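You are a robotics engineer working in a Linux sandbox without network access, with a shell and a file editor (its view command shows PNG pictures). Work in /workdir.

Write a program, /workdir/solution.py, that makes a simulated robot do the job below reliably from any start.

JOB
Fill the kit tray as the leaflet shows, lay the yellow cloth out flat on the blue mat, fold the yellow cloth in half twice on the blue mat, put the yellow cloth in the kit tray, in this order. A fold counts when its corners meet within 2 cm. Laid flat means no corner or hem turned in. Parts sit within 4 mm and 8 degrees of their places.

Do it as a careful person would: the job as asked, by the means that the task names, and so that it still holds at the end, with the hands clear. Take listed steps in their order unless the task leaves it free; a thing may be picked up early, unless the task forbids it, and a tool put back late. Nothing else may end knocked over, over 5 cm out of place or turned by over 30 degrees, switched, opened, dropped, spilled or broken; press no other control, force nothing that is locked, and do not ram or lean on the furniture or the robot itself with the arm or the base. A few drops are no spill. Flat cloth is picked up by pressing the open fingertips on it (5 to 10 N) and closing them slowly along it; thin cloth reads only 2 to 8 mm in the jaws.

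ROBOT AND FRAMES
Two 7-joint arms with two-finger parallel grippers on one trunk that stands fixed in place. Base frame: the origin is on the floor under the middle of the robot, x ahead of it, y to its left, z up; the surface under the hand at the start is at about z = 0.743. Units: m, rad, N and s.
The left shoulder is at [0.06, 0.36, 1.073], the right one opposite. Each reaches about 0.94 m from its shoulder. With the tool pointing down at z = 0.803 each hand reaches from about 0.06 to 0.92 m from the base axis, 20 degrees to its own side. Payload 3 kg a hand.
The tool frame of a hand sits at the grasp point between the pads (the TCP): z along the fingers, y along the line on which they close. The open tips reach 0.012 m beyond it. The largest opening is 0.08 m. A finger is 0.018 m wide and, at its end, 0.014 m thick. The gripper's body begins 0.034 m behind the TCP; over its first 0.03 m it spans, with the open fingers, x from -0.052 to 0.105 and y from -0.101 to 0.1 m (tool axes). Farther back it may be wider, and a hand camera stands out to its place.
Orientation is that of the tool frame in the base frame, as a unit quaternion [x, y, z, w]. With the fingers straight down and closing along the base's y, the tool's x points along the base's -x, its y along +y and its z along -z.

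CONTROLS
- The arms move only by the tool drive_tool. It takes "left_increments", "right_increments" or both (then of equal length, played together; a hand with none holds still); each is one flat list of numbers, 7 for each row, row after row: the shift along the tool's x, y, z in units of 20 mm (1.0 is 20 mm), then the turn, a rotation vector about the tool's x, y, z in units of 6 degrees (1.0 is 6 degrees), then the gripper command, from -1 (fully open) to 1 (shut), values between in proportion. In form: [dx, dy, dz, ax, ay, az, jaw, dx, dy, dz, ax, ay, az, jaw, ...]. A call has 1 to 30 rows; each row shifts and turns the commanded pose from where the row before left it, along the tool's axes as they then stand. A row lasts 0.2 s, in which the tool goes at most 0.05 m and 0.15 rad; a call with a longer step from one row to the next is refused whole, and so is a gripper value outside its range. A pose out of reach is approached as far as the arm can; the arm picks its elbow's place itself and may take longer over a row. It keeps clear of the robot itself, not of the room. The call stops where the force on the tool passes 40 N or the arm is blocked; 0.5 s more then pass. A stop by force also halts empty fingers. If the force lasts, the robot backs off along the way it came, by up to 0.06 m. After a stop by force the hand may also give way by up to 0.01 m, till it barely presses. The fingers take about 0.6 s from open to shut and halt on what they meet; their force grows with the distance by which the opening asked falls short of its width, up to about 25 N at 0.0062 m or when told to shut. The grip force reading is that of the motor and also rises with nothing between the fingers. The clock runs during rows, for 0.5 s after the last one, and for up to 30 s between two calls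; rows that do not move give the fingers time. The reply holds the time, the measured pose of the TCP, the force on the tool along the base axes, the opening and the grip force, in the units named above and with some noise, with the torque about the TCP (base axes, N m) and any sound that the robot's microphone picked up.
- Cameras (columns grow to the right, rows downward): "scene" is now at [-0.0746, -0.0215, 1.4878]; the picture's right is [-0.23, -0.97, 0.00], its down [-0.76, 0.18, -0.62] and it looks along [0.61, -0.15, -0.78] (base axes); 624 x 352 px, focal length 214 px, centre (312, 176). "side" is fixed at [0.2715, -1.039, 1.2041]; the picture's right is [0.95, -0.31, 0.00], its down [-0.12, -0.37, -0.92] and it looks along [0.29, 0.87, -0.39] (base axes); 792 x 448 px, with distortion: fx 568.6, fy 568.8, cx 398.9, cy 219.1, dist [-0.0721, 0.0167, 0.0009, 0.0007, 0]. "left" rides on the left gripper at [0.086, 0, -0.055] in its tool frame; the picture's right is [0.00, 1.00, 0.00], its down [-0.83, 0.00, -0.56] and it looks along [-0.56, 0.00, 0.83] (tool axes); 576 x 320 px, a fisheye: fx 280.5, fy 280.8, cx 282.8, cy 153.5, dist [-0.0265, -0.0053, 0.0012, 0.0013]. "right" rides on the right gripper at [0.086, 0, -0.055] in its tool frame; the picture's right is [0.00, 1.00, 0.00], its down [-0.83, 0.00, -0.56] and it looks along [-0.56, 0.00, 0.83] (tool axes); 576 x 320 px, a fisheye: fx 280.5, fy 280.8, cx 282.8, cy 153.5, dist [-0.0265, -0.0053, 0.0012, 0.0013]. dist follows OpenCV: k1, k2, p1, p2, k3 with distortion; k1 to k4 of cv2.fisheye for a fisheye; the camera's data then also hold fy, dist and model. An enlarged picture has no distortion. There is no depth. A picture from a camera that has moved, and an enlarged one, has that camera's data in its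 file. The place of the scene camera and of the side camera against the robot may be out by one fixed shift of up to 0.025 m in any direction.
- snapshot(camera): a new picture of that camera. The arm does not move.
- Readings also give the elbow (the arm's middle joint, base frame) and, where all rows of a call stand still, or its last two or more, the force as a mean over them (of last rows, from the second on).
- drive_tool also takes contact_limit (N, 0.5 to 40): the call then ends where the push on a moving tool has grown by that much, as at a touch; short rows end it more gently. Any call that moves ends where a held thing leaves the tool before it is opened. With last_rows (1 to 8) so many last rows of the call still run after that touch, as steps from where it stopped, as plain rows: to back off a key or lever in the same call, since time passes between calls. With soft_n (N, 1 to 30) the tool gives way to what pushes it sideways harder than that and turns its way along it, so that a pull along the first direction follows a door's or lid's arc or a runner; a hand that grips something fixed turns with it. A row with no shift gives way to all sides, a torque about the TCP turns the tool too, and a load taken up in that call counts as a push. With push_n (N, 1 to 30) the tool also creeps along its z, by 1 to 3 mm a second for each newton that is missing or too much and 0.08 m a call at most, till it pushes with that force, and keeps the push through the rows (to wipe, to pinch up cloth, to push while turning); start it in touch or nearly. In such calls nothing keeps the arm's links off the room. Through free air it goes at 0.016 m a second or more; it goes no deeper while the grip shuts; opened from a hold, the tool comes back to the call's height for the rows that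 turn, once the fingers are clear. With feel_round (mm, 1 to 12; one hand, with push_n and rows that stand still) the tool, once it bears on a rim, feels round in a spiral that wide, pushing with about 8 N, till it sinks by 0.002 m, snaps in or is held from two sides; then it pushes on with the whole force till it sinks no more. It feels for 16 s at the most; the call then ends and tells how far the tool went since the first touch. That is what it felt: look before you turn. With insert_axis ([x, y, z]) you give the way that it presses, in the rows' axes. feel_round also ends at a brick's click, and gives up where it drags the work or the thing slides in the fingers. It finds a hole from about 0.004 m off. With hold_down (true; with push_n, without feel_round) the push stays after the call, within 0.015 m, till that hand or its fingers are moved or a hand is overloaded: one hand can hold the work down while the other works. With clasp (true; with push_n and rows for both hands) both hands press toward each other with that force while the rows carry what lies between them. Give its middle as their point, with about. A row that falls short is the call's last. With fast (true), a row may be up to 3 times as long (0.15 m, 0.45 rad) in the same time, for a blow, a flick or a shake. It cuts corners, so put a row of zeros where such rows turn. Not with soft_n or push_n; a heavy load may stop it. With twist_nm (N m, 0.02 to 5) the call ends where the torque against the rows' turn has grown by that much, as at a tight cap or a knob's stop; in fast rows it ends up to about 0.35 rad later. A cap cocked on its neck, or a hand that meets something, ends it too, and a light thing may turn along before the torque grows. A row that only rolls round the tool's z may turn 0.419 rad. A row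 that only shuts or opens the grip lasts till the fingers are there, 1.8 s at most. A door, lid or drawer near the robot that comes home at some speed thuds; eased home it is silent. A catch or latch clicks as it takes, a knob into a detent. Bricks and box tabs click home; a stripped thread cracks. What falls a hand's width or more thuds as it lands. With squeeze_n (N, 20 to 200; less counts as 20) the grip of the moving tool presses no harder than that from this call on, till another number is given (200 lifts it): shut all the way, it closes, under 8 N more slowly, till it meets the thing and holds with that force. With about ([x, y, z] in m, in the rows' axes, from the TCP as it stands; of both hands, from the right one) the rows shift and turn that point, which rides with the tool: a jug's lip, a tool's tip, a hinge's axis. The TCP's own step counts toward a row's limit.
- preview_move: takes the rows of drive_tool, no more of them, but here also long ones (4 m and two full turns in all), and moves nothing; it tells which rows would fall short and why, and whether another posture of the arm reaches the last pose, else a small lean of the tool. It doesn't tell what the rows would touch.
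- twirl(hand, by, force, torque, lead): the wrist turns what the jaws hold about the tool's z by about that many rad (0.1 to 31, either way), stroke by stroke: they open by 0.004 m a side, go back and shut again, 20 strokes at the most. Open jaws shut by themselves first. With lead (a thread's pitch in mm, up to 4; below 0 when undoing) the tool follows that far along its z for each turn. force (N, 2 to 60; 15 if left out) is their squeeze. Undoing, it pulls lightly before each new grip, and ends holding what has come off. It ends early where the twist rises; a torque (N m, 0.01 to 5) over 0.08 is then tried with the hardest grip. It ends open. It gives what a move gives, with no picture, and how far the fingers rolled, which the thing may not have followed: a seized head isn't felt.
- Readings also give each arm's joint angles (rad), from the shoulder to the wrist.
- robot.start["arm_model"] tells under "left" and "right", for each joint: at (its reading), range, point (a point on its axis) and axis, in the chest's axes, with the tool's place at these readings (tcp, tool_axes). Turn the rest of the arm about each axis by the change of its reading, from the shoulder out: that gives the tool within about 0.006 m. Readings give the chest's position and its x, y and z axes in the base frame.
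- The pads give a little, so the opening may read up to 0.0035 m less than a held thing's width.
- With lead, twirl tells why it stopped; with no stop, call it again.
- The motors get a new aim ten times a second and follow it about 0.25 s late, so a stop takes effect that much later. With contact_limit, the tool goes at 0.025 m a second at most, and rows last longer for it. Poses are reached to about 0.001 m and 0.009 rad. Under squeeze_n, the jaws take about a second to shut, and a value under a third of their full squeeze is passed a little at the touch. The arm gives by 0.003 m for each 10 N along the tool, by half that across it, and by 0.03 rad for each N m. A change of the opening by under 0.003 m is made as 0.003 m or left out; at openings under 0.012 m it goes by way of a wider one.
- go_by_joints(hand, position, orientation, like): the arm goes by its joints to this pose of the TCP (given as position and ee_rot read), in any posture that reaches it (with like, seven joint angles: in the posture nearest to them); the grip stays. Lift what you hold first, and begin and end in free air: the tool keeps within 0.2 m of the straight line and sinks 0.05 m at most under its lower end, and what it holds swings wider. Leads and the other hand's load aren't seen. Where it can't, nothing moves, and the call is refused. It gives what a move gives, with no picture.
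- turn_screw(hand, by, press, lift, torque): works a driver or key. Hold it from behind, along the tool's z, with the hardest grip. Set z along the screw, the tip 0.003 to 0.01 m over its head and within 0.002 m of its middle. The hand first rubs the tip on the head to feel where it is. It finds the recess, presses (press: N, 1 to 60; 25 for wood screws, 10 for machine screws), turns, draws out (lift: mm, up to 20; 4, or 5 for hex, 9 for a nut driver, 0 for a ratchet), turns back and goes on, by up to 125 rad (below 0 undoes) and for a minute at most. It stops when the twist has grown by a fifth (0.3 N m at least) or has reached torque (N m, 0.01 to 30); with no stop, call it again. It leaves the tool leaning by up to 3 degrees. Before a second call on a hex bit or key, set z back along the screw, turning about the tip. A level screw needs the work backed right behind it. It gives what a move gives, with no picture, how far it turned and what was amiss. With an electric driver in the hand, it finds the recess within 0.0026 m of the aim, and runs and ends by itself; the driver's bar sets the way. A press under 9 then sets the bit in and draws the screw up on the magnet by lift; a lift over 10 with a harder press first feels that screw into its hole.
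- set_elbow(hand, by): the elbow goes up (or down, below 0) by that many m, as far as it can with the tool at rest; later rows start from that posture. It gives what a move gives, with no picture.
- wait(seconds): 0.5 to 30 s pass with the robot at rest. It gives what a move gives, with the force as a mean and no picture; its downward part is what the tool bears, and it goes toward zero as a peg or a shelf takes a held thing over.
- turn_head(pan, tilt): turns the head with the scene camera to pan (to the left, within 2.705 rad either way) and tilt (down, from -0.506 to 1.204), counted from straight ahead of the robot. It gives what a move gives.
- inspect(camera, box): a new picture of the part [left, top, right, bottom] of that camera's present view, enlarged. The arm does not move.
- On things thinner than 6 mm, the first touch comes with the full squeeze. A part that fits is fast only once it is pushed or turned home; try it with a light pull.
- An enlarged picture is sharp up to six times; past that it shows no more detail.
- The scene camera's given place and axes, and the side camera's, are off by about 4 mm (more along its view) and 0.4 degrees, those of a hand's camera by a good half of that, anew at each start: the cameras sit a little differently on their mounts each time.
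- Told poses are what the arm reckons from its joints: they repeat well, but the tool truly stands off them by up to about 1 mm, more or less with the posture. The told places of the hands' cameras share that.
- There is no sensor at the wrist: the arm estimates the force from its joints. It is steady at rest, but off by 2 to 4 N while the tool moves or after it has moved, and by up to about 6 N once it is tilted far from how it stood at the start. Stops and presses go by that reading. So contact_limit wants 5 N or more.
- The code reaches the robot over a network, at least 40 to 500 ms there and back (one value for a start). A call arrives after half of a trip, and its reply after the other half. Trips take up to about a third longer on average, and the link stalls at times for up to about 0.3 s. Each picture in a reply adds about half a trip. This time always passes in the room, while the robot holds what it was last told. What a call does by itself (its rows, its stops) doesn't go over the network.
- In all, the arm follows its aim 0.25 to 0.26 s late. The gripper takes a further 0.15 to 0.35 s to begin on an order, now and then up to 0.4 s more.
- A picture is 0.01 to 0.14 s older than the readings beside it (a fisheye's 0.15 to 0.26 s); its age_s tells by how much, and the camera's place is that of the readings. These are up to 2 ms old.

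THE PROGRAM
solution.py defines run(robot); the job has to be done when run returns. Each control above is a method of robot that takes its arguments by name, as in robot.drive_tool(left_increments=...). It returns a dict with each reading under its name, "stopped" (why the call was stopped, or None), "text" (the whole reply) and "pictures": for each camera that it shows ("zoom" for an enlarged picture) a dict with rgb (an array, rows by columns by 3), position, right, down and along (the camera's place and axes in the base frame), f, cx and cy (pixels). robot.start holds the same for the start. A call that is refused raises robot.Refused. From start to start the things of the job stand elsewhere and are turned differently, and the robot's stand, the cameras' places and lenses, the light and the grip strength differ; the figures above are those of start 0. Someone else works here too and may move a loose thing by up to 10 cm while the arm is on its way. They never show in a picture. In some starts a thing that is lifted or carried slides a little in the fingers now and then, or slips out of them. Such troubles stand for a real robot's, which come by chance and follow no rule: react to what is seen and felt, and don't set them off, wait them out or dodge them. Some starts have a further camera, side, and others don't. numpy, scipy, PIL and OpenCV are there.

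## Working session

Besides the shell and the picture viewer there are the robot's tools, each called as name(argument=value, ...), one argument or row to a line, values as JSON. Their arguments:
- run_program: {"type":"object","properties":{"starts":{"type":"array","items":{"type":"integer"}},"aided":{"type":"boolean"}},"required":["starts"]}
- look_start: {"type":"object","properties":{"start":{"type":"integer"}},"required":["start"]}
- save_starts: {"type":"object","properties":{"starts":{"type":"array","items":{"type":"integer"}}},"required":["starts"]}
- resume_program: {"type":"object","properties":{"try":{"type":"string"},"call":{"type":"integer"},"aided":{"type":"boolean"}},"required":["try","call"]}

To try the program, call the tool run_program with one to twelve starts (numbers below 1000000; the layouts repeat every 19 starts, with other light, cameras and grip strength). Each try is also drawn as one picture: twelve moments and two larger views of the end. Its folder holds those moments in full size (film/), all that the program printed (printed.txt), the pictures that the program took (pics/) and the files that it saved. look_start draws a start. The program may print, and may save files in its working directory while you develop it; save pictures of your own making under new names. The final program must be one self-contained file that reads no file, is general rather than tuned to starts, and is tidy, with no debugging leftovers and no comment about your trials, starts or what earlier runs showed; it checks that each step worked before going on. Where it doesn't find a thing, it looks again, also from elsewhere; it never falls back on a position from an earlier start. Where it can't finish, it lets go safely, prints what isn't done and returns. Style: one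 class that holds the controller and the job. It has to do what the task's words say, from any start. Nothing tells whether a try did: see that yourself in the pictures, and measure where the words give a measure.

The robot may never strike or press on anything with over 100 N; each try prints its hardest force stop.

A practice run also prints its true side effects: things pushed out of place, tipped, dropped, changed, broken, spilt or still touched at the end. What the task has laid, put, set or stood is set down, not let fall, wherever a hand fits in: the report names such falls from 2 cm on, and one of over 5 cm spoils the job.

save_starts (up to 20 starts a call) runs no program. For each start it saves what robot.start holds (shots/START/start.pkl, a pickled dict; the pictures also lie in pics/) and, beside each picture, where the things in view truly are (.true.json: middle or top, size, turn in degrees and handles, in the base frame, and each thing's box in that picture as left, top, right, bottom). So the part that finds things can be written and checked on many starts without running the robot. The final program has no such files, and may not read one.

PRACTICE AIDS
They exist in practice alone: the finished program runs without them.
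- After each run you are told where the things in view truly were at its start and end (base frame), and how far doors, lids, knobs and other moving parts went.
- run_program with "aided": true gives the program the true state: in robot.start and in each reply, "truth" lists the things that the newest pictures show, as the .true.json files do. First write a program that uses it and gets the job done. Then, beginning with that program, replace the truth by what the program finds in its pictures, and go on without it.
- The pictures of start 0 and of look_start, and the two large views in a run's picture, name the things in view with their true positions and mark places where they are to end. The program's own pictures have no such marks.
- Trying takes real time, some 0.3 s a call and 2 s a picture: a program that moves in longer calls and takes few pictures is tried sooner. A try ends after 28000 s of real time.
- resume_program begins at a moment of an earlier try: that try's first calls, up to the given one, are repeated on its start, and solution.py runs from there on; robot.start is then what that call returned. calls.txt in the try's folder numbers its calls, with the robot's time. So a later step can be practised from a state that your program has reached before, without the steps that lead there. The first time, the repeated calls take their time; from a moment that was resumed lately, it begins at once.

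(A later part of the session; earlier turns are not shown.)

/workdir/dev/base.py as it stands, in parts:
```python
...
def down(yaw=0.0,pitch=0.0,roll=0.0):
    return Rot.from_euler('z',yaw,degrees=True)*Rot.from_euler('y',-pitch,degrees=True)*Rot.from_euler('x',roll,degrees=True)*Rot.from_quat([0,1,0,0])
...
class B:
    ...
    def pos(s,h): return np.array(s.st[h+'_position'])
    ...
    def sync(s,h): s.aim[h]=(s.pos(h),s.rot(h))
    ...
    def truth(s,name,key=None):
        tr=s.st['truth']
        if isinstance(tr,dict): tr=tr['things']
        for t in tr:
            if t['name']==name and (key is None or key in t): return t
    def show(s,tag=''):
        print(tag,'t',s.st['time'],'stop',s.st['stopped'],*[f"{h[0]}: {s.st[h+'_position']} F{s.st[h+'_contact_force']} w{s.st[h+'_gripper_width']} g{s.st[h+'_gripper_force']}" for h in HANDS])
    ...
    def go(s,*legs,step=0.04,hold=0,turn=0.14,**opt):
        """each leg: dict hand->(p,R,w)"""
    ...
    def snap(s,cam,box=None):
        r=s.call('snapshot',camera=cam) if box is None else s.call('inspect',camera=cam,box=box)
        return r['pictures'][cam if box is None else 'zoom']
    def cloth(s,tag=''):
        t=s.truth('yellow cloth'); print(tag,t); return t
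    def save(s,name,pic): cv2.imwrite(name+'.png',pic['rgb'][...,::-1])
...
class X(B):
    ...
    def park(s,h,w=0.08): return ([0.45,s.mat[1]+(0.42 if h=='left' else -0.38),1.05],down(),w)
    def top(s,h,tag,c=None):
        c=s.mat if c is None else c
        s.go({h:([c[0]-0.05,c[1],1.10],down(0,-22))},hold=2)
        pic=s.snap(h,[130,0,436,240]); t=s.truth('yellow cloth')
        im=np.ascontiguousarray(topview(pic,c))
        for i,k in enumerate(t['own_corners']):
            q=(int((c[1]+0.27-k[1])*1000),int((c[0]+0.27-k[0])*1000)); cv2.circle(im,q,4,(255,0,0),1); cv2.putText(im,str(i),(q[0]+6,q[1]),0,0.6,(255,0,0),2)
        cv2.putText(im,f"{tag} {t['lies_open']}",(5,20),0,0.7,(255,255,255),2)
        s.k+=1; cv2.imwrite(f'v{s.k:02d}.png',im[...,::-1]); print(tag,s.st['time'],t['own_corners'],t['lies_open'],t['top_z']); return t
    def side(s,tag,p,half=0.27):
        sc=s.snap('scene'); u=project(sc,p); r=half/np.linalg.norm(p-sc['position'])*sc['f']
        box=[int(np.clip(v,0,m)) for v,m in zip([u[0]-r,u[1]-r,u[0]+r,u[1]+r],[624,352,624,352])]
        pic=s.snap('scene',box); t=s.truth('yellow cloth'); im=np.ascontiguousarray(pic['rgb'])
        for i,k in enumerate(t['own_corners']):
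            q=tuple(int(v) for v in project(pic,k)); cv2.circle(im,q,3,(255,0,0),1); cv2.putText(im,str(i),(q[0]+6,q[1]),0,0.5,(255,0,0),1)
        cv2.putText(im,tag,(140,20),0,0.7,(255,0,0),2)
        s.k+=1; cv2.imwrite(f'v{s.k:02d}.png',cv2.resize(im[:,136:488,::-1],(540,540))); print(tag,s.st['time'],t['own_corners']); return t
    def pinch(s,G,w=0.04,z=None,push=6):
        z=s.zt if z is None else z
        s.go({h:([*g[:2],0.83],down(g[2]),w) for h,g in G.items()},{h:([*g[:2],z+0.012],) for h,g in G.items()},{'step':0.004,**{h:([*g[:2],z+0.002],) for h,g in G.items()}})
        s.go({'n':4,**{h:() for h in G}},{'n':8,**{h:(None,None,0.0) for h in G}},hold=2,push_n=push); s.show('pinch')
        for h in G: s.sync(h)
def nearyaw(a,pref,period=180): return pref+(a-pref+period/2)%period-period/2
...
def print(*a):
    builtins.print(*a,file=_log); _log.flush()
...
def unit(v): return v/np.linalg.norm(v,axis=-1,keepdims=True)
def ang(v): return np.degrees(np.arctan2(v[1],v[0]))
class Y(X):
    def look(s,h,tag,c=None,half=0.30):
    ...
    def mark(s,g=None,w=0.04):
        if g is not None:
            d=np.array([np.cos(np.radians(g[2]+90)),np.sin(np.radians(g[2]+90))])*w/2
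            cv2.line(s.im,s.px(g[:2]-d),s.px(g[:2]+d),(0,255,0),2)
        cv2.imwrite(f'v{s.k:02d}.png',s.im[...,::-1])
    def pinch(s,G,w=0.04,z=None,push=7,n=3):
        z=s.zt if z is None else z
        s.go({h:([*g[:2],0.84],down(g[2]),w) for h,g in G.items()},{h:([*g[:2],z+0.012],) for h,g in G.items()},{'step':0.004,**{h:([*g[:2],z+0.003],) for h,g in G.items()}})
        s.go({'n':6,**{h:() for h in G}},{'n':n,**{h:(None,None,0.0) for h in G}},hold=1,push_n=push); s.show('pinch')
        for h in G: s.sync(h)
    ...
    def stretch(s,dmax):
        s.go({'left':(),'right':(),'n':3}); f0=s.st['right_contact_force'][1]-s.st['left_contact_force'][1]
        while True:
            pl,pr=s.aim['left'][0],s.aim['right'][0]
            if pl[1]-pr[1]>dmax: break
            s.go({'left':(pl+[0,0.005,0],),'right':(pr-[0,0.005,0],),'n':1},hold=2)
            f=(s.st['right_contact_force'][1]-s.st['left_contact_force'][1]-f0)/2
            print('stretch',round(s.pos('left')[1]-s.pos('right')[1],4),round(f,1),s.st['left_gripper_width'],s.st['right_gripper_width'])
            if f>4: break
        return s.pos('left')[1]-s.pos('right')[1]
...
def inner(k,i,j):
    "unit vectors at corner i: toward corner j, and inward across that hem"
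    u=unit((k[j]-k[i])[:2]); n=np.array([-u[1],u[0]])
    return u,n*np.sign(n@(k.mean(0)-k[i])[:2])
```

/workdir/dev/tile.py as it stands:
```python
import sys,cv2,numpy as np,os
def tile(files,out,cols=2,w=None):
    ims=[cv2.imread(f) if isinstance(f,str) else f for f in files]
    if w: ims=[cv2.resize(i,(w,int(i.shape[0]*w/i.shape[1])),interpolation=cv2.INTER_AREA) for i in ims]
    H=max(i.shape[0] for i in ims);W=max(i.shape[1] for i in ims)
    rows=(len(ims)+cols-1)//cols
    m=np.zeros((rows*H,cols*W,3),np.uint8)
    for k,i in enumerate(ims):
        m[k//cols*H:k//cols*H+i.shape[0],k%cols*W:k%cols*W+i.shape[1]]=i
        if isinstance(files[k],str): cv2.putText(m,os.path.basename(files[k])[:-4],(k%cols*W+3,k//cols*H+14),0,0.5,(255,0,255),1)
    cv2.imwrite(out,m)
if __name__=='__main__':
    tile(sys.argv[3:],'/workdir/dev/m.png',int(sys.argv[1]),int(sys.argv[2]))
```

View /workdir/dev/m.png

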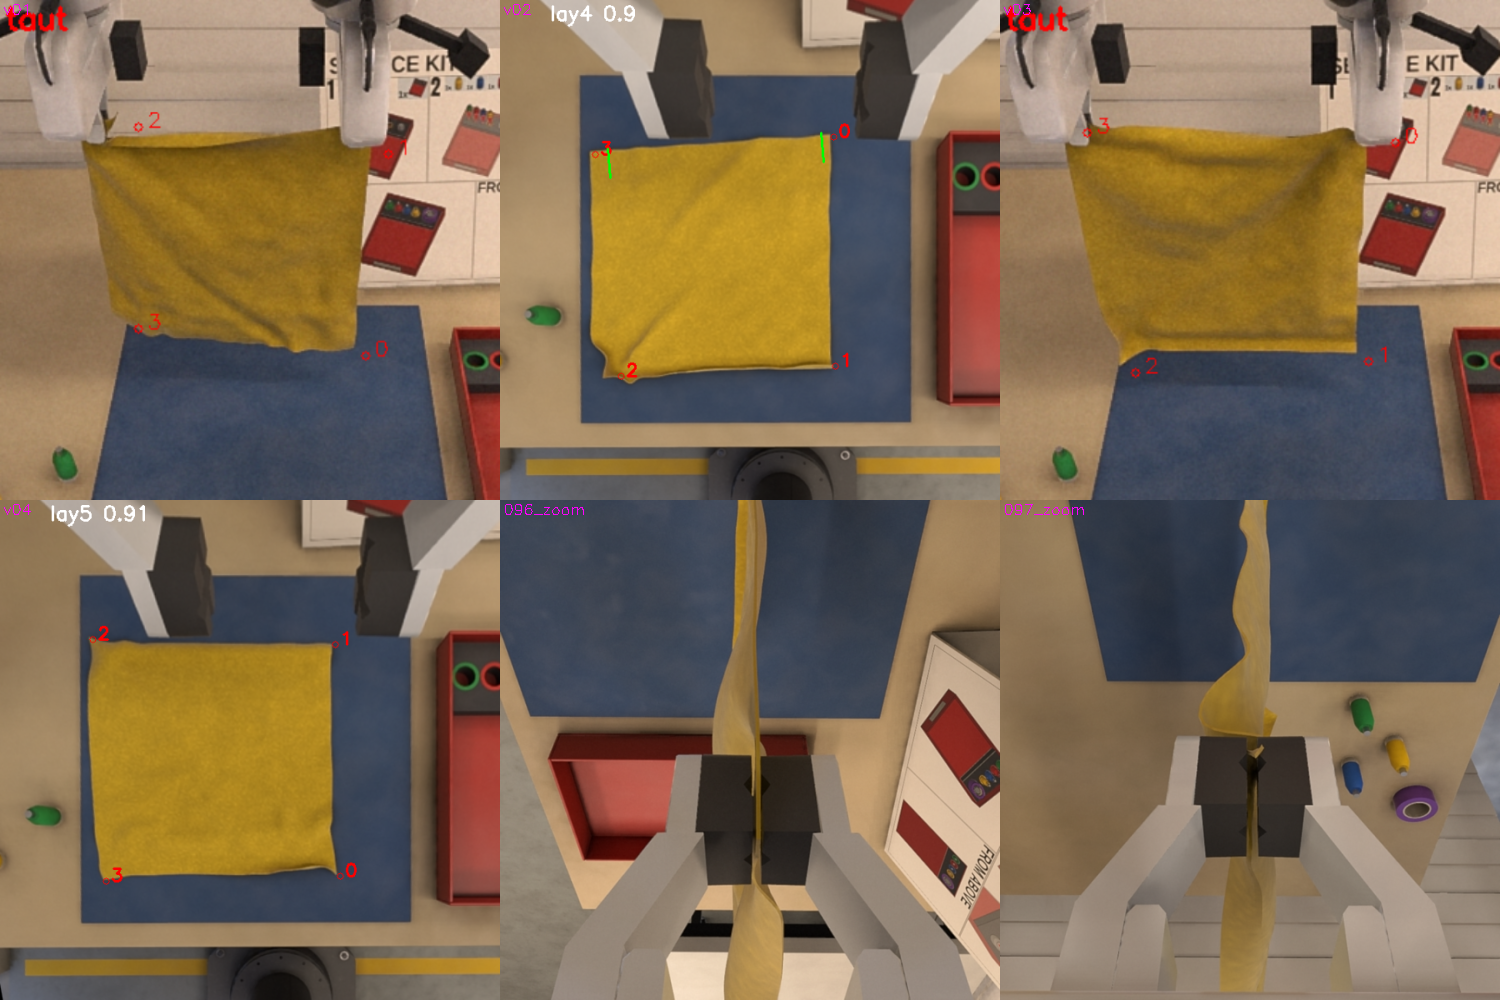

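```bash
cd /workdir; tail -1 runs/006_start9/calls.txt; cat > dev/e5.py <<'E'
def run(robot):
    b=Y(robot); t0=time.time(); m=b.mat
    b.go({'right':b.park('right')})
    def shot(h,tag):
        pic=b.snap(h,[213,200,353,290]); im=np.ascontiguousarray(pic['rgb']); t=b.truth('yellow cloth')
        cv2.putText(im,tag,(5,40),0,1.2,(255,0,0),3); b.k+=1; cv2.imwrite(f'v{b.k:02d}.png',im[...,::-1]); return np.array(t['own_corners'])
    # hand, corner, other corner of hem, inner inset a, outer gap, lateral s, push
    for h,i,j,a,gap,s,push in (('left',3,0,0.014,0.008,0.016,7),('left',2,1,0.02,0.008,0.016,7),('right',1,2,0.01,0.008,0.016,7),('right',0,3,0.024,-0.006,0.016,7)):
        k=np.array(b.truth('yellow cloth')['own_corners']); u,n=inner(k,i,j); w=a+gap
        g=k[i,:2]+u*s+n*(a-w/2); yaw=nearyaw(ang(u),-90 if h=='left' else 90); z=b.zt
        b.go({h:([*g,0.84],down(yaw),w)},{h:([*g,z+0.012],)},{'step':0.004,h:([*g,z+0.003],)})
        b.go({'n':8,h:()},push_n=push); b.sync(h); k=shot(h,f'a{a} g{gap}'); b.show('down'); print(k[i])
        b.go({'n':1,h:(None,None,w/2)},hold=1,push_n=push); b.sync(h); k=shot(h,'half'); print(k[i])
        b.go({'n':1,h:(None,None,0.0)},hold=1,push_n=push); b.sync(h); k=shot(h,'shut'); b.show('shut'); print(k[i])
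        p=b.pos(h)
        b.go({h:(p+[*(n*0.03),0.06],)},hold=2,step=0.02); k=shot(h,'lift'); b.show('lift'); print(k[i]-b.pos(h))
        b.go({h:(p+[0,0,0.003],)},{h:(p+[*(-n*0.012),0.003],)},{'n':1,h:(p+[*(-n*0.012),0.003],None,0.03)},step=0.02,hold=1); k=shot(h,'open'); print(k[i])
        b.go({h:(p+[*(-n*0.012),0.04],)},step=0.02,hold=1); k=shot(h,'up'); print(k[i],b.truth('yellow cloth')['lies_open'])
        b.go({h:([*p[:2],0.88],)})
        if i==2: b.go({h:b.park(h)})
    print('real',time.time()-t0)
E
cat dev/base.py dev/e5.py > solution.py
```

```text
78 208.3 s inspect
```

resume_program(
  try="006_start9",
  call=78,
  aided=true,
)

```text
start 9: the program ran to its end; ended at 309 s after 58 calls; force stops 0; side effects: none; picture: runs/007_start9/film.png
truly, at the start (base frame, m): green service fuse middle [0.479, 0.261, 0.765], turned -166.0 degrees; red service fuse middle [0.541, 0.485, 0.765], turned -65.0 degrees; blue service fuse middle [0.476, 0.374, 0.765], turned -56.0 degrees; yellow service fuse middle [0.426, 0.331, 0.765], turned 90.0 degrees; purple tape roll middle [0.379, 0.45, 0.749], turned 112.0 degrees; yellow cloth middle [0.679, 0.313, 0.76], its own corners [[0.693, 0.427, 0.741], [0.664, 0.343, 0.741], [0.627, 0.194, 0.744], [0.613, 0.242, 0.741]], 22% lying open; blue mat top [0.56, 0.03, 0.743], turned -90.0 degrees; kit tray top [0.49, -0.315, 0.744], turned -90.0 degrees; kit tray middle [0.53, -0.315, 0.76], turned -90.0 degrees
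truly, at the end (base frame, m): green service fuse middle [0.479, 0.261, 0.765], turned -166.0 degrees; red service fuse middle [0.541, 0.485, 0.765], turned -65.0 degrees; blue service fuse middle [0.476, 0.374, 0.765], turned -56.0 degrees; yellow service fuse middle [0.426, 0.331, 0.765], turned 90.0 degrees; purple tape roll middle [0.379, 0.45, 0.749], turned 112.0 degrees; yellow cloth middle [0.556, 0.079, 0.745], its own corners [[0.415, -0.071, 0.744], [0.71, -0.052, 0.744], [0.687, 0.231, 0.757], [0.405, 0.196, 0.744]], 93% lying open; blue mat top [0.56, 0.03, 0.743], turned -90.0 degrees; kit tray top [0.49, -0.315, 0.744], turned -90.0 degrees; kit tray middle [0.53, -0.315, 0.76], turned -90.0 degrees
```

```bash
cd /workdir; d=runs/$(ls runs | tail -1); echo $d; cut -c1-190 $d/log.txt; python3 dev/tile.py 6 300 $d/v*.png
```

```text
runs/007_start9
down t 218.3 stop None l: [0.4067, 0.1847, 0.7567] F[-2.3, 2.0, 6.7] w0.0215 g0.1 r: [0.4499, -0.3495, 1.05] F[0.3, -0.5, 0.0] w0.08 g0.1
[0.403 0.202 0.744]
[0.402 0.201 0.743]
shut t 223.8 stop None l: [0.4071, 0.1845, 0.7567] F[0.3, 0.9, 6.6] w0.0 g20.8 r: [0.4499, -0.3495, 1.05] F[0.3, -0.6, -0.1] w0.08 g0.1
[0.402 0.2   0.743]
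lift t 226.5 stop None l: [0.4363, 0.1857, 0.8142] F[-0.2, 0.4, 0.5] w0.0 g20.3 r: [0.4499, -0.3495, 1.05] F[0.4, -0.6, 0.4] w0.08 g0.2
[-0.0383  0.0143 -0.0702]
[0.401 0.2   0.744]
[0.396 0.199 0.744] 0.94
down t 240.4 stop None l: [0.6789, 0.2071, 0.7565] F[-1.4, 2.3, 7.4] w0.0275 g0.8 r: [0.4498, -0.3495, 1.0501] F[0.3, -1.4, -0.8] w0.08 g0.1
[0.687 0.22  0.748]
[0.685 0.22  0.749]
shut t 245.2 stop None l: [0.6798, 0.2069, 0.7581] F[1.1, 1.7, 8.4] w0.008 g17.9 r: [0.4498, -0.3495, 1.05] F[0.3, -1.5, -0.9] w0.08 g0.1
[0.683 0.219 0.751]
lift t 248.0 stop None l: [0.6488, 0.207, 0.8149] F[-0.9, 1.0, 1.5] w0.002 g1.4 r: [0.4499, -0.3494, 1.05] F[-0.1, -1.5, -0.7] w0.08 g0.0
[ 0.0002  0.011  -0.0079]
[0.683 0.223 0.755]
[0.692 0.225 0.757] 0.91
down t 266.4 stop None l: [0.4479, 0.4516, 1.046] F[1.0, 0.0, 0.6] w0.08 g0.1 r: [0.6961, -0.0339, 0.7566] F[-1.7, -3.1, 7.8] w0.0182 g0.6
[ 0.704 -0.05   0.744]
[ 0.704 -0.05   0.743]
shut t 275.8 stop None l: [0.4479, 0.4516, 1.046] F[1.0, 0.0, 0.7] w0.08 g0.0 r: [0.6955, -0.0341, 0.7564] F[-0.6, -1.3, 7.0] w0.0 g1.7
[ 0.708 -0.05   0.743]
lift t 278.6 stop None l: [0.4481, 0.4516, 1.0459] F[0.4, 1.0, 0.8] w0.08 g0.0 r: [0.6662, -0.0354, 0.8125] F[-0.5, -2.4, -1.6] w0.0 g0.0
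[ 0.0438 -0.0136 -0.0685]
[ 0.714 -0.048  0.744]
[ 0.714 -0.049  0.744] 0.93
down t 292.7 stop None l: [0.4478, 0.4514, 1.0459] F[-0.3, 0.9, -0.2] w0.08 g0.1 r: [0.4389, -0.0581, 0.7562] F[-2.3, -2.3, 7.3] w0.0165 g0.1
[ 0.431 -0.075  0.743]
[ 0.432 -0.075  0.743]
shut t 297.4 stop None l: [0.4479, 0.4514, 1.0459] F[-0.4, 1.0, -0.1] w0.08 g0.1 r: [0.4397, -0.0583, 0.7565] F[-0.4, -1.3, 7.2] w0.0018 g15.4
[ 0.441 -0.077  0.743]
lift t 300.4 stop None l: [0.448, 0.4514, 1.0458] F[-0.2, 1.2, -0.3] w0.08 g0.0 r: [0.4691, -0.0574, 0.8135] F[0.1, -1.0, -0.7] w0.0018 g15.4
[-0.0101 -0.0146 -0.0165]
[ 0.415 -0.07   0.744]
[ 0.415 -0.071  0.744] 0.93
real 126.89343428611755
```

View /workdir/dev/m.png

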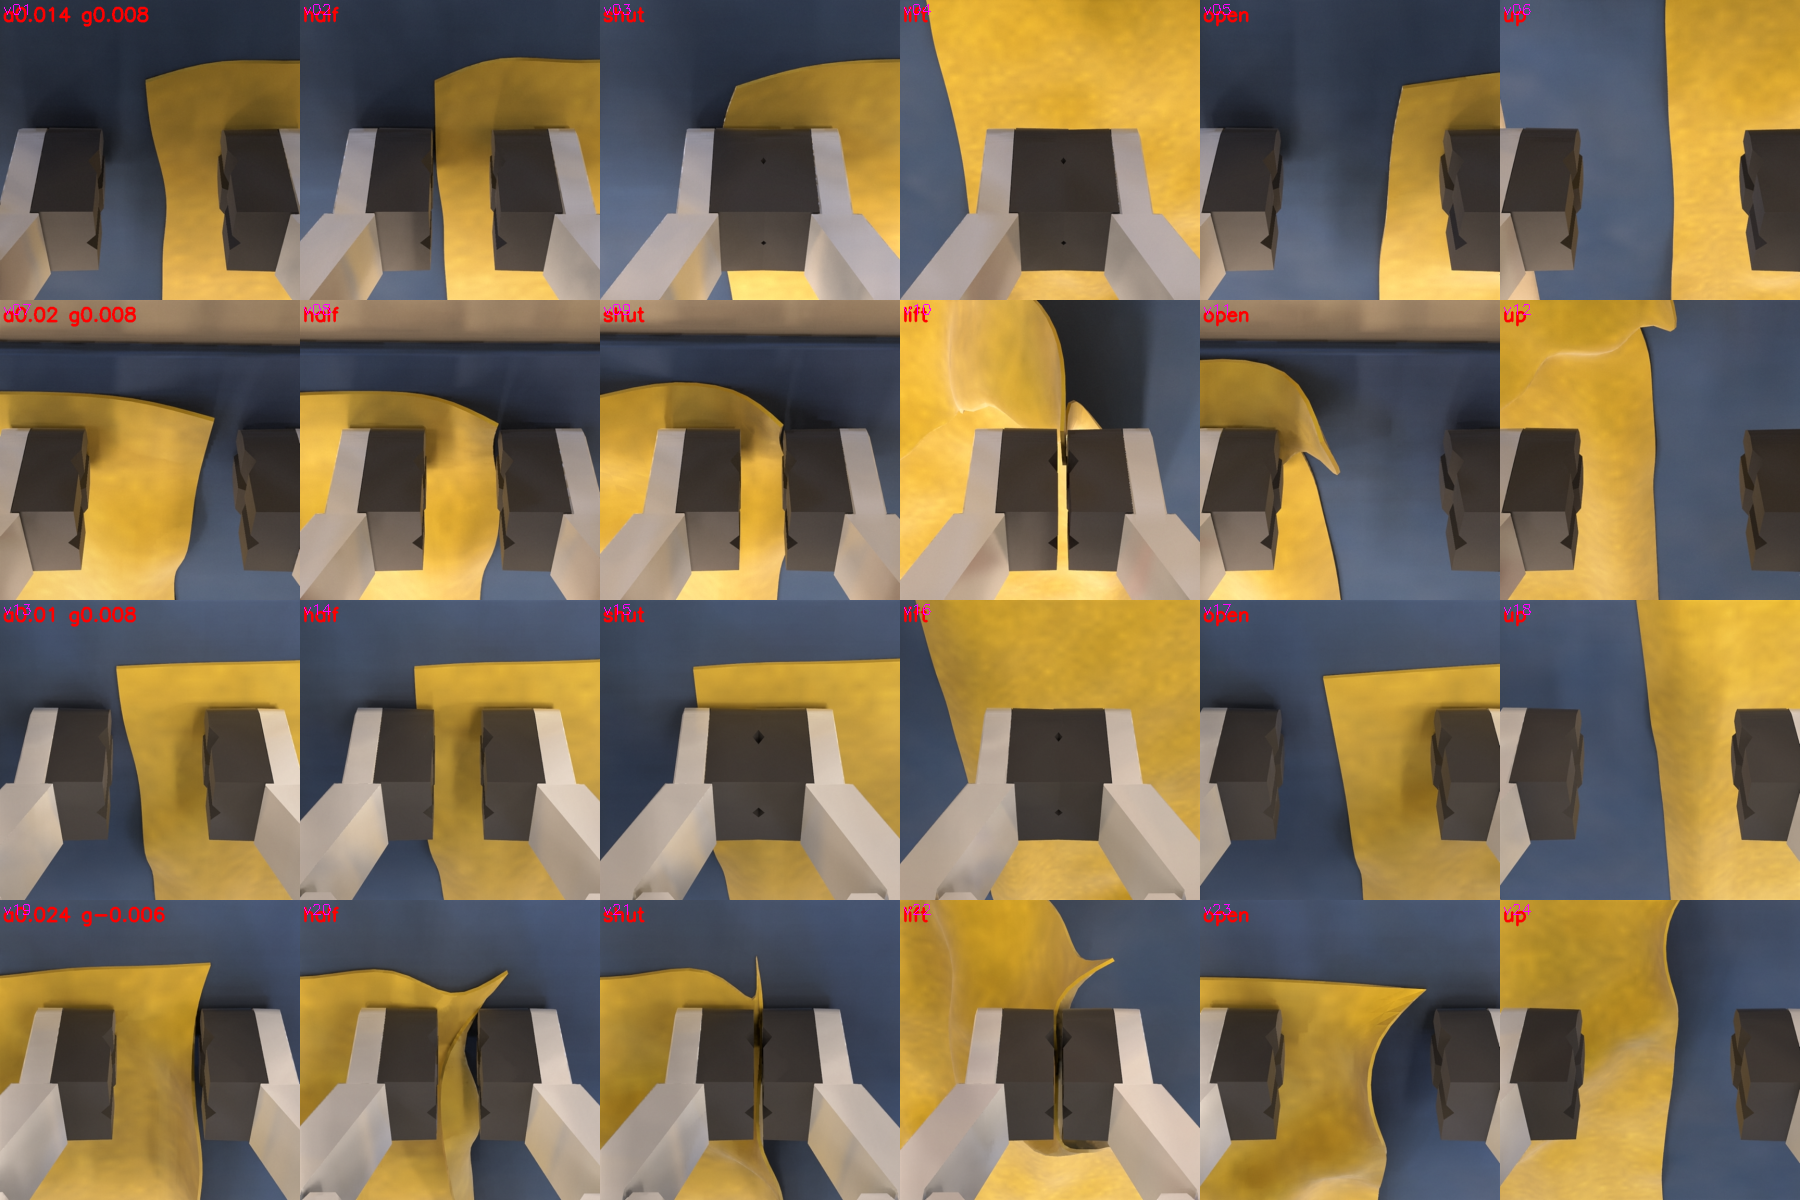

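```bash
cd /workdir; cat > dev/e6.py <<'E'
def run(robot):
    b=Y(robot); t0=time.time(); m=b.mat
    b.go({'right':b.park('right')}); h='left'
    def shot(h,tag):
        pic=b.snap(h,[203,190,363,300]); im=np.ascontiguousarray(pic['rgb']); t=b.truth('yellow cloth')
        cv2.putText(im,tag,(5,40),0,1.2,(255,0,0),3); b.k+=1; cv2.imwrite(f'v{b.k:02d}.png',im[...,::-1]); return np.array(t['own_corners'])
    V=[(0.02,7,1),(0.02,7,6),(0.03,7,1),(0.03,7,9),(0.045,7,1),(0.045,7,12),(0.03,4,9),(0.03,12,9),(0.02,12,6)]
    for n,(w,push,steps) in enumerate(V):
        g=np.array([0.465+0.08*(n//3),-0.01+0.08*(n%3)]); z=b.zt; yaw=-90 if n%2 else 0
        b.go({h:([*g,0.80],down(yaw),w)},{h:([*g,z+0.012],)},{'step':0.004,h:([*g,z+0.003],)})
        b.go({'n':8,h:()},{'n':steps,h:(None,None,0.0)},hold=3,push_n=push); b.sync(h); b.show(f'{w} {push} {steps}'); p=b.pos(h)
        b.go({h:(p+[0,0,0.015],)},hold=2); shot(h,f'{w} {push} {steps}'); print('  width',b.st['left_gripper_width'])
        b.go({h:(p,)},step=0.004); b.go({'n':2,h:()},{'n':4,h:(None,None,w+0.004)},hold=1,push_n=5); b.sync(h)
        b.go({h:(p+[0,0,0.02],)}); shot(h,'after'); print('  open',b.truth('yellow cloth')['lies_open'])
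    b.go({'left':b.park('left')}); b.look('right','end',c=m)
    print('real',time.time()-t0)
E
cat dev/base.py dev/e6.py > solution.py
```

```text
(no output)
```

resume_program(
  try="006_start9",
  call=78,
  aided=true,
)

```text
start 9: the program ran to its end; ended at 407 s after 76 calls; force stops 0; side effects: none; picture: runs/008_start9/film.png
truly, at the start (base frame, m): green service fuse middle [0.479, 0.261, 0.765], turned -166.0 degrees; red service fuse middle [0.541, 0.485, 0.765], turned -65.0 degrees; blue service fuse middle [0.476, 0.374, 0.765], turned -56.0 degrees; yellow service fuse middle [0.426, 0.331, 0.765], turned 90.0 degrees; purple tape roll middle [0.379, 0.45, 0.749], turned 112.0 degrees; yellow cloth middle [0.679, 0.313, 0.76], its own corners [[0.693, 0.427, 0.741], [0.664, 0.343, 0.741], [0.627, 0.194, 0.744], [0.613, 0.242, 0.741]], 22% lying open; blue mat top [0.56, 0.03, 0.743], turned -90.0 degrees; kit tray top [0.49, -0.315, 0.744], turned -90.0 degrees; kit tray middle [0.53, -0.315, 0.76], turned -90.0 degrees
truly, at the end (base frame, m): green service fuse middle [0.479, 0.261, 0.765], turned -166.0 degrees; red service fuse middle [0.541, 0.485, 0.765], turned -65.0 degrees; blue service fuse middle [0.476, 0.374, 0.765], turned -56.0 degrees; yellow service fuse middle [0.426, 0.331, 0.765], turned 90.0 degrees; purple tape roll middle [0.379, 0.45, 0.749], turned 112.0 degrees; yellow cloth middle [0.548, 0.064, 0.746], its own corners [[0.414, -0.087, 0.752], [0.699, -0.056, 0.744], [0.688, 0.205, 0.746], [0.4, 0.191, 0.744]], 89% lying open; blue mat top [0.56, 0.03, 0.743], turned -90.0 degrees; kit tray top [0.49, -0.315, 0.744], turned -90.0 degrees
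```

```bash
cd /workdir; d=runs/$(ls runs | tail -1); echo $d; cut -c1-100 $d/log.txt; python3 dev/tile.py 7 220 $d/v*.png
```

```text
runs/008_start9
0.02 7 1 t 224.2 stop None l: [0.4665, -0.0106, 0.7564] F[-0.5, 1.4, 8.4] w0.0 g2.2 r: [0.45, -0.349
  width 0.0
  open 0.93
0.02 7 6 t 243.4 stop None l: [0.4651, 0.07, 0.7563] F[-2.0, 0.2, 7.7] w0.0 g20.3 r: [0.45, -0.3497,
  width 0.0
  open 0.95
0.03 7 1 t 265.2 stop None l: [0.4653, 0.1502, 0.7565] F[0.3, 0.5, 5.4] w0.002 g2.9 r: [0.45, -0.349
  width 0.002
  open 0.93
0.03 7 9 t 285.4 stop None l: [0.5457, -0.0102, 0.7565] F[-1.0, 0.9, 8.4] w0.0018 g25.9 r: [0.45, -0
  width 0.0015
  open 0.91
0.045 7 1 t 304.1 stop None l: [0.5451, 0.0701, 0.7565] F[0.5, -0.1, 6.7] w0.002 g26.0 r: [0.45, -0.
  width 0.002
  open 0.91
0.045 7 12 t 325.3 stop None l: [0.5457, 0.1496, 0.7567] F[-0.3, -0.2, 8.3] w0.002 g26.3 r: [0.45, -
  width 0.0018
  open 0.93
0.03 4 9 t 348.0 stop None l: [0.6244, -0.0103, 0.7567] F[-1.3, 0.9, 4.0] w0.0 g20.2 r: [0.45, -0.34
  width 0.0
  open 0.94
0.03 12 9 t 367.9 stop None l: [0.6254, 0.0695, 0.7566] F[-0.6, 2.4, 11.8] w0.0018 g25.8 r: [0.4499,
  width 0.0018
  open 0.89
STOP stopped in row 13 (left hand): the held thing left the tool; the commanded pose is now the meas
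0.02 12 6 t 385.3 stop stopped in row 13 (left hand): the held thing left the tool; the commanded po
  width 0.0
  open 0.89
end 406.2 [[0.414, -0.087, 0.752], [0.699, -0.056, 0.744], [0.688, 0.205, 0.746], [0.4, 0.191, 0.744
real 298.22412610054016
```

View /workdir/dev/m.png

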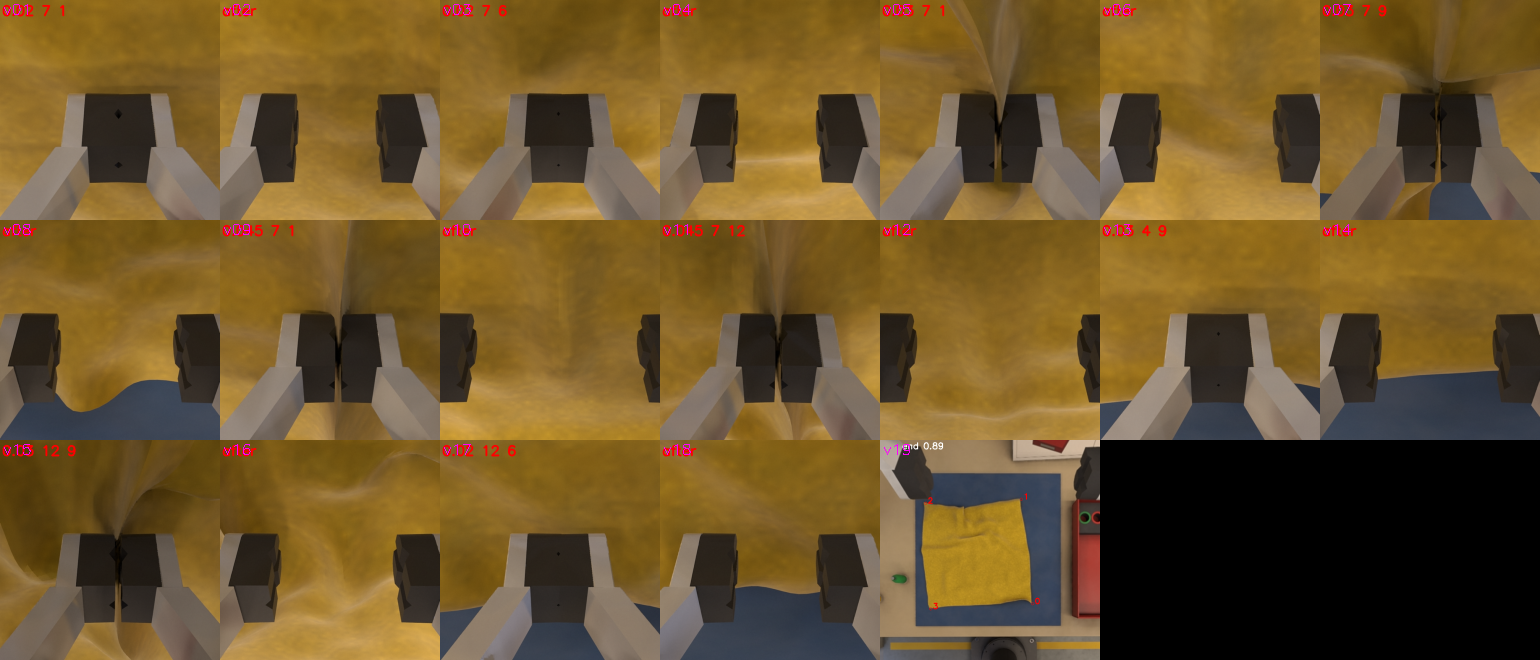

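```bash
cd /workdir; cat >> dev/base.py <<'E'
def layarc(L,extra=0.04,zend=0.008):
    "list of (forward, height of the tips) for laying a hanging length L"
    return [(0,L+0.02),(0.015,L-0.005),(L*0.5,L*0.62),(L*0.85,L*0.28),(L+extra*0.5,0.02),(L+extra,zend)]
E
cat > dev/e7.py <<'E'
def run(robot):
    b=Y(robot); t0=time.time(); m=b.mat
    k=np.array(b.truth('yellow cloth')['own_corners'])[:,:2]; w=0.04
    ml,mr=(k[2]+k[3])/2,(k[0]+k[1])/2; u=unit(ml-mr); a=ang(u)
    G={'left':np.r_[ml-u*0.022,a-180],'right':np.r_[mr+u*0.022,a]}
    b.pinch(G,w=w,push=8,n=1); d=np.linalg.norm(G['left'][:2]-G['right'][:2]); y=m[1]+0.03
    two=lambda x,z:{'left':([x,y+d/2,z],down(-90)),'right':([x,y-d/2,z],down(90))}
    x=m[0]+0.06; L=0.13
    b.go({h:([*G[h][:2],0.92],) for h in G},two(x,0.92),hold=2,step=0.02); b.side('hang',np.array([x,y,0.85]),0.2)
    b.go(*[two(x-f,0.7555+z) for f,z in layarc(L)],step=0.02)
    x=x-L-0.04
    b.go({h:(None,None,0.02) for h in G},two(x-0.035,0.7615),two(x-0.035,0.88),{'left':b.park('left')},step=0.02)
    t,P=b.look('right','fold1',c=m); k=np.array(t['own_corners'])[:,:2]; print(np.linalg.norm(k[0]-k[1]),np.linalg.norm(k[2]-k[3]))
    ml,mr=(k[2]+k[3])/2,(k[0]+k[1])/2; u=unit(ml-mr); n=np.array([-u[1],u[0]]); w=0.06
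    g=np.r_[(ml+mr)/2+n*0.06,ang(u)-90]; b.mark(g,w)
    b.pinch({'right':g},w=w,push=9,n=1,z=0.757); L=0.12
    b.go({'right':([*g[:2],0.92],)},hold=2,step=0.02); b.side('hang',np.array([*g[:2],0.85]),0.2); b.show('hang'); b.snap('side',[200,100,520,320])
    b.go(*[{'right':([*(g[:2]-u*f),0.7575+z],)} for f,z in layarc(L)],step=0.02); e=g[:2]-u*(L+0.04)
    b.go({'right':(None,None,0.025)},{'right':([*(e-u*0.0),0.88],)},step=0.02)
    t,P=b.look('right','fold2',c=m); k=np.array(t['own_corners'])[:,:2]; print(np.round(np.linalg.norm(k[:,None]-k[None],axis=2),3))
    print('real',time.time()-t0)
E
cat dev/base.py dev/e7.py > solution.py
```

```text
(no output)
```

resume_program(
  try="006_start9",
  call=78,
  aided=true,
)

```text
start 9: the program ran to its end; ended at 264 s after 19 calls; force stops 0; side effects: none; picture: runs/009_start9/film.png
truly, at the start (base frame, m): green service fuse middle [0.479, 0.261, 0.765], turned -166.0 degrees; red service fuse middle [0.541, 0.485, 0.765], turned -65.0 degrees; blue service fuse middle [0.476, 0.374, 0.765], turned -56.0 degrees; yellow service fuse middle [0.426, 0.331, 0.765], turned 90.0 degrees; purple tape roll middle [0.379, 0.45, 0.749], turned 112.0 degrees; yellow cloth middle [0.679, 0.313, 0.76], its own corners [[0.693, 0.427, 0.741], [0.664, 0.343, 0.741], [0.627, 0.194, 0.744], [0.613, 0.242, 0.741]], 22% lying open; blue mat top [0.56, 0.03, 0.743], turned -90.0 degrees; kit tray top [0.49, -0.315, 0.744], turned -90.0 degrees; kit tray middle [0.53, -0.315, 0.76], turned -90.0 degrees
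truly, at the end (base frame, m): green service fuse middle [0.479, 0.261, 0.765], turned -166.0 degrees; red service fuse middle [0.541, 0.485, 0.765], turned -65.0 degrees; blue service fuse middle [0.476, 0.374, 0.765], turned -56.0 degrees; yellow service fuse middle [0.426, 0.331, 0.765], turned 90.0 degrees; purple tape roll middle [0.379, 0.45, 0.749], turned 112.0 degrees; yellow cloth middle [0.506, -0.053, 0.753], its own corners [[0.563, 0.018, 0.743], [0.561, -0.012, 0.746], [0.584, 0.024, 0.744], [0.56, 0.013, 0.745]], 24% lying open; blue mat top [0.56, 0.03, 0.743], turned -90.0 degrees; kit tray top [0.49, -0.315, 0.744], turned -90.0 degrees
```

```bash
cd /workdir; d=runs/$(ls runs | tail -1); echo $d; cut -c1-190 $d/log.txt; python3 dev/tile.py 3 500 $d/v*.png $(ls $d/pics/*zoom.png | tail -2 | head -1)
```

```text
runs/009_start9
pinch t 220.2 stop None l: [0.5483, 0.1865, 0.7566] F[-1.8, 1.7, 7.7] w0.0022 g5.2 r: [0.548, -0.053, 0.7567] F[-0.2, -0.4, 7.3] w0.0022 g12.2
hang 224.1 [[0.614, -0.082, 0.77], [0.616, -0.081, 0.775], [0.61, 0.21, 0.772], [0.608, 0.198, 0.771]]
fold1 239.7 [[0.566, -0.089, 0.752], [0.572, -0.084, 0.746], [0.582, 0.208, 0.747], [0.557, 0.19, 0.744]] 0.5 0.758
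0.007810249675906652 0.030805843601498645
pinch t 248.2 stop None l: [0.4508, 0.4502, 1.0478] F[0.0, 0.6, 0.2] w0.08 g0.1 r: [0.5095, 0.057, 0.7568] F[-1.1, 1.0, 8.5] w0.003 g11.0
hang 251.3 [[0.551, 0.021, 0.765], [0.54, 0.027, 0.787], [0.577, 0.048, 0.772], [0.554, 0.039, 0.772]]
hang t 251.3 stop None l: [0.4509, 0.4503, 1.0477] F[-1.3, 1.6, 0.2] w0.08 g0.1 r: [0.5096, 0.0547, 0.915] F[0.0, -0.9, -0.3] w0.0027 g11.5
fold2 263.2 [[0.563, 0.018, 0.743], [0.561, -0.012, 0.746], [0.584, 0.024, 0.744], [0.56, 0.013, 0.745]] 0.24 0.783
[[0.    0.03  0.022 0.006]
 [0.03  0.    0.043 0.025]
 [0.022 0.043 0.    0.026]
 [0.006 0.025 0.026 0.   ]]
real 111.99765729904175
```

View /workdir/dev/m.png

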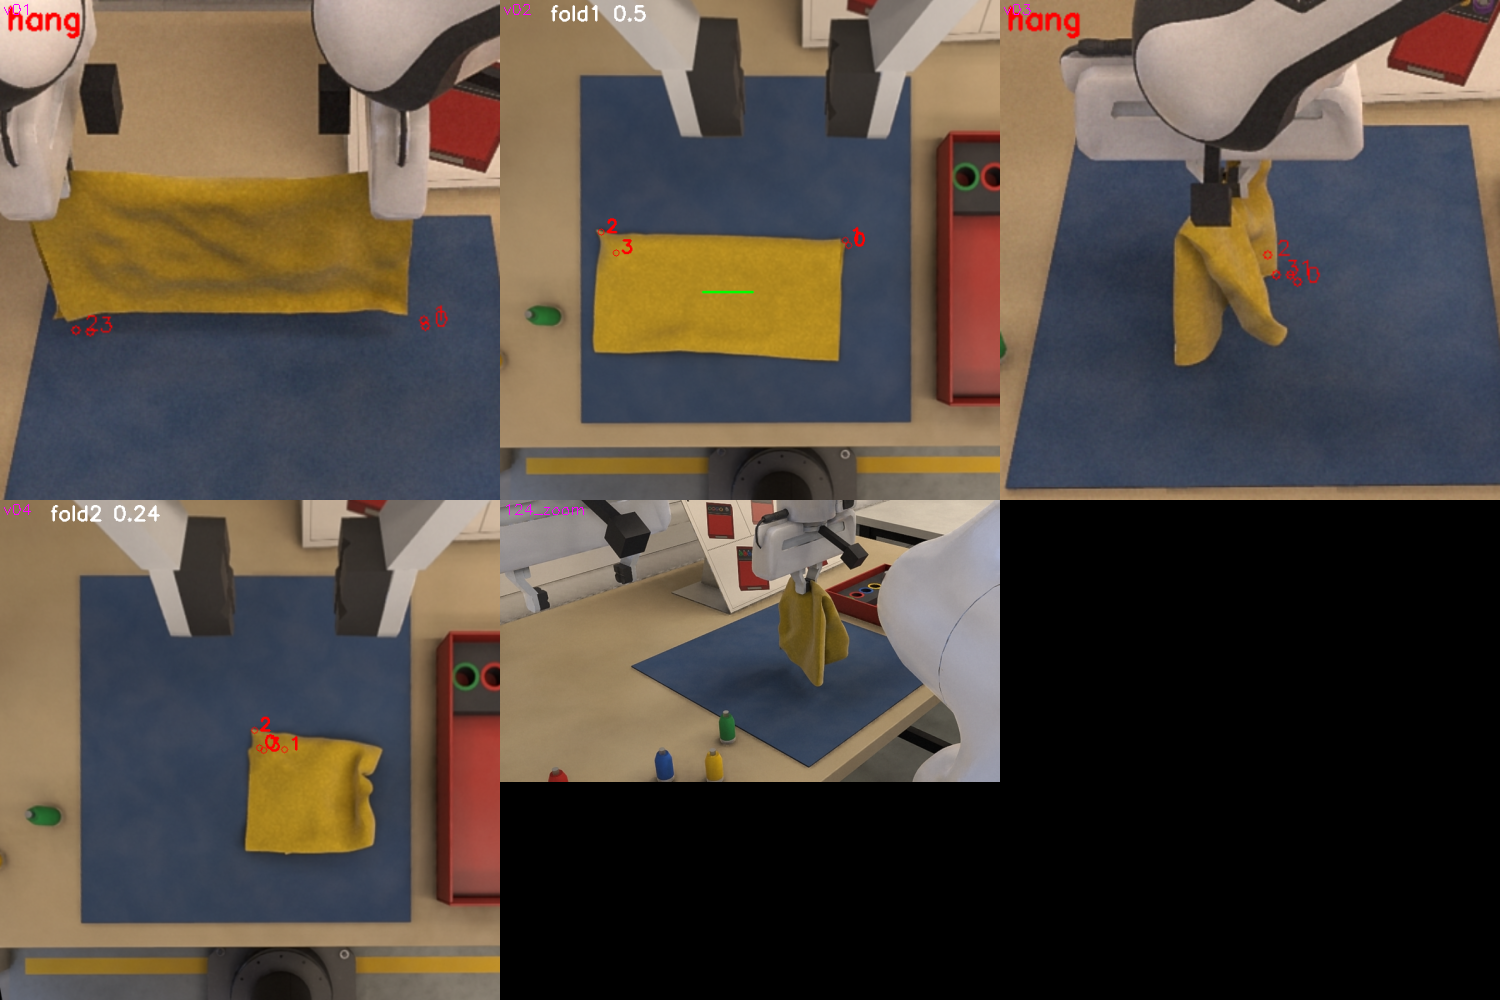

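```bash
cd /workdir; cat >> dev/base.py <<'E'
def layarc(L,extra=0.02,zend=0.006):
    "list of (forward, height of the tips) for laying a hanging length L; forward 0 is the end"
    P=[(0,L+0.015),(0.045,L-0.008),(0.085,L-0.03),(0.085+(L-0.05),0.02),(0.085+L-0.05+extra,zend)]
    return [(f-P[-1][0],z) for f,z in P]
def dirv(a): return np.array([np.cos(np.radians(a)),np.sin(np.radians(a))])
def pair(c,a,d,z,lean=0,w=None):
    "a: direction from the right hand to the left one"
    u=dirv(a); return {'left':([*(c[:2]+u*d/2),z],down(a-180,-lean),w),'right':([*(c[:2]-u*d/2),z],down(a,-lean),w)}
def ppinch(b,c,a,d,w,push,z,lean=0):
    b.go(pair(c,a,d+0.06,0.88,lean,w),pair(c,a,d,0.80,lean),pair(c,a,d,z+0.012,lean),{'step':0.004,**pair(c,a,d,z+0.003,lean)}); b.show('over')
    b.go({'n':8,'left':(),'right':()},{'n':1,'left':(None,None,0.0),'right':(None,None,0.0)},hold=2,push_n=push); b.show('pinch')
    b.sync('left');b.sync('right')
E
cat > dev/e8.py <<'E'
def run(robot):
    b=Y(robot); t0=time.time(); m=b.mat
    k=np.array(b.truth('yellow cloth')['own_corners'])[:,:2]; w=0.04
    ml,mr=(k[2]+k[3])/2,(k[0]+k[1])/2; a=ang(ml-mr); d=np.linalg.norm(ml-mr)-0.04; c=(ml+mr)/2
    ppinch(b,c,a,d,w,8,0.7555); L=0.137
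    a1=140; f=dirv(a1+90); e=m[:2]+[0,0.02]+f*0.06; arc=layarc(L)
    b.go(pair(c,a,d,0.92),pair(e+f*arc[0][0],a1,d,0.92),hold=3,step=0.02); b.side('hang',np.array([*(e+f*arc[0][0]),0.85]),0.2)
    b.go(*[pair(e+f*s,a1,d,0.7555+z) for s,z in arc],step=0.02); b.show('laid')
    b.go(pair(e,a1,d,0.7615,w=0.02),pair(e+f*0.035,a1,d,0.7615),pair(e+f*0.035,a1,d,0.88),{'left':b.park('left')},step=0.02)
    t,P=b.look('right','fold1',c=m); k=np.array(t['own_corners'])[:,:2]; print(np.linalg.norm(k[0]-k[1]),np.linalg.norm(k[2]-k[3]))
    (cx,cy),(s1,s2),th=cv2.minAreaRect((P*1000).astype(np.float32)); print(s1,s2,th)
    a=nearyaw(th if s1<s2 else th+90,90); c=np.array([cx,cy])/1000; d=min(s1,s2)/1000-0.04; lean=20
    ppinch(b,c,a,d,0.04,8,0.7595,lean); L=0.137
    a1=90; f=dirv(180); e=m[:2]+[-0.06,0.0]; arc=layarc(L)
    b.go(pair(c,a,d,0.92,lean),pair(e+f*arc[0][0],a1,d,0.92,lean),hold=3,step=0.02); b.side('hang',np.array([*(e+f*arc[0][0]),0.85]),0.2); b.show('hang')
    b.go(*[pair(e+f*s,a1,d,0.7595+z,lean) for s,z in arc],step=0.02); b.show('laid')
    b.go(pair(e,a1,d,0.7655,lean,w=0.02),pair(e+f*0.035,a1,d,0.7655,lean),pair(e+f*0.035,a1,d+0.06,0.88,lean),{'left':b.park('left')},step=0.02)
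    t,P=b.look('right','fold2',c=m); k=np.array(t['own_corners'])[:,:2]; print(np.round(np.linalg.norm(k[:,None]-k[None],axis=2),3))
    print('real',time.time()-t0)
E
cat dev/base.py dev/e8.py > solution.py
```

```text
(no output)
```

resume_program(
  try="006_start9",
  call=78,
  aided=true,
)

```text
start 9: the program ran to its end; ended at 269 s after 20 calls; force stops 0; side effects: none; picture: runs/010_start9/film.png
truly, at the start (base frame, m): green service fuse middle [0.479, 0.261, 0.765], turned -166.0 degrees; red service fuse middle [0.541, 0.485, 0.765], turned -65.0 degrees; blue service fuse middle [0.476, 0.374, 0.765], turned -56.0 degrees; yellow service fuse middle [0.426, 0.331, 0.765], turned 90.0 degrees; purple tape roll middle [0.379, 0.45, 0.749], turned 112.0 degrees; yellow cloth middle [0.679, 0.313, 0.76], its own corners [[0.693, 0.427, 0.741], [0.664, 0.343, 0.741], [0.627, 0.194, 0.744], [0.613, 0.242, 0.741]], 22% lying open; blue mat top [0.56, 0.03, 0.743], turned -90.0 degrees; kit tray top [0.49, -0.315, 0.744], turned -90.0 degrees; kit tray middle [0.53, -0.315, 0.76], turned -90.0 degrees
truly, at the end (base frame, m): green service fuse middle [0.479, 0.261, 0.765], turned -166.0 degrees; red service fuse middle [0.541, 0.485, 0.765], turned -65.0 degrees; blue service fuse middle [0.476, 0.374, 0.765], turned -56.0 degrees; yellow service fuse middle [0.426, 0.331, 0.765], turned 90.0 degrees; purple tape roll middle [0.379, 0.45, 0.749], turned 112.0 degrees; yellow cloth middle [0.553, 0.045, 0.746], its own corners [[0.704, -0.016, 0.752], [0.703, -0.009, 0.746], [0.498, 0.2, 0.747], [0.505, 0.189, 0.744]], 50% lying open; blue mat top [0.56, 0.03, 0.743], turned -90.0 degrees; kit tray top [0.49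, -0.315, 0.744], turned -90.0 degrees
```

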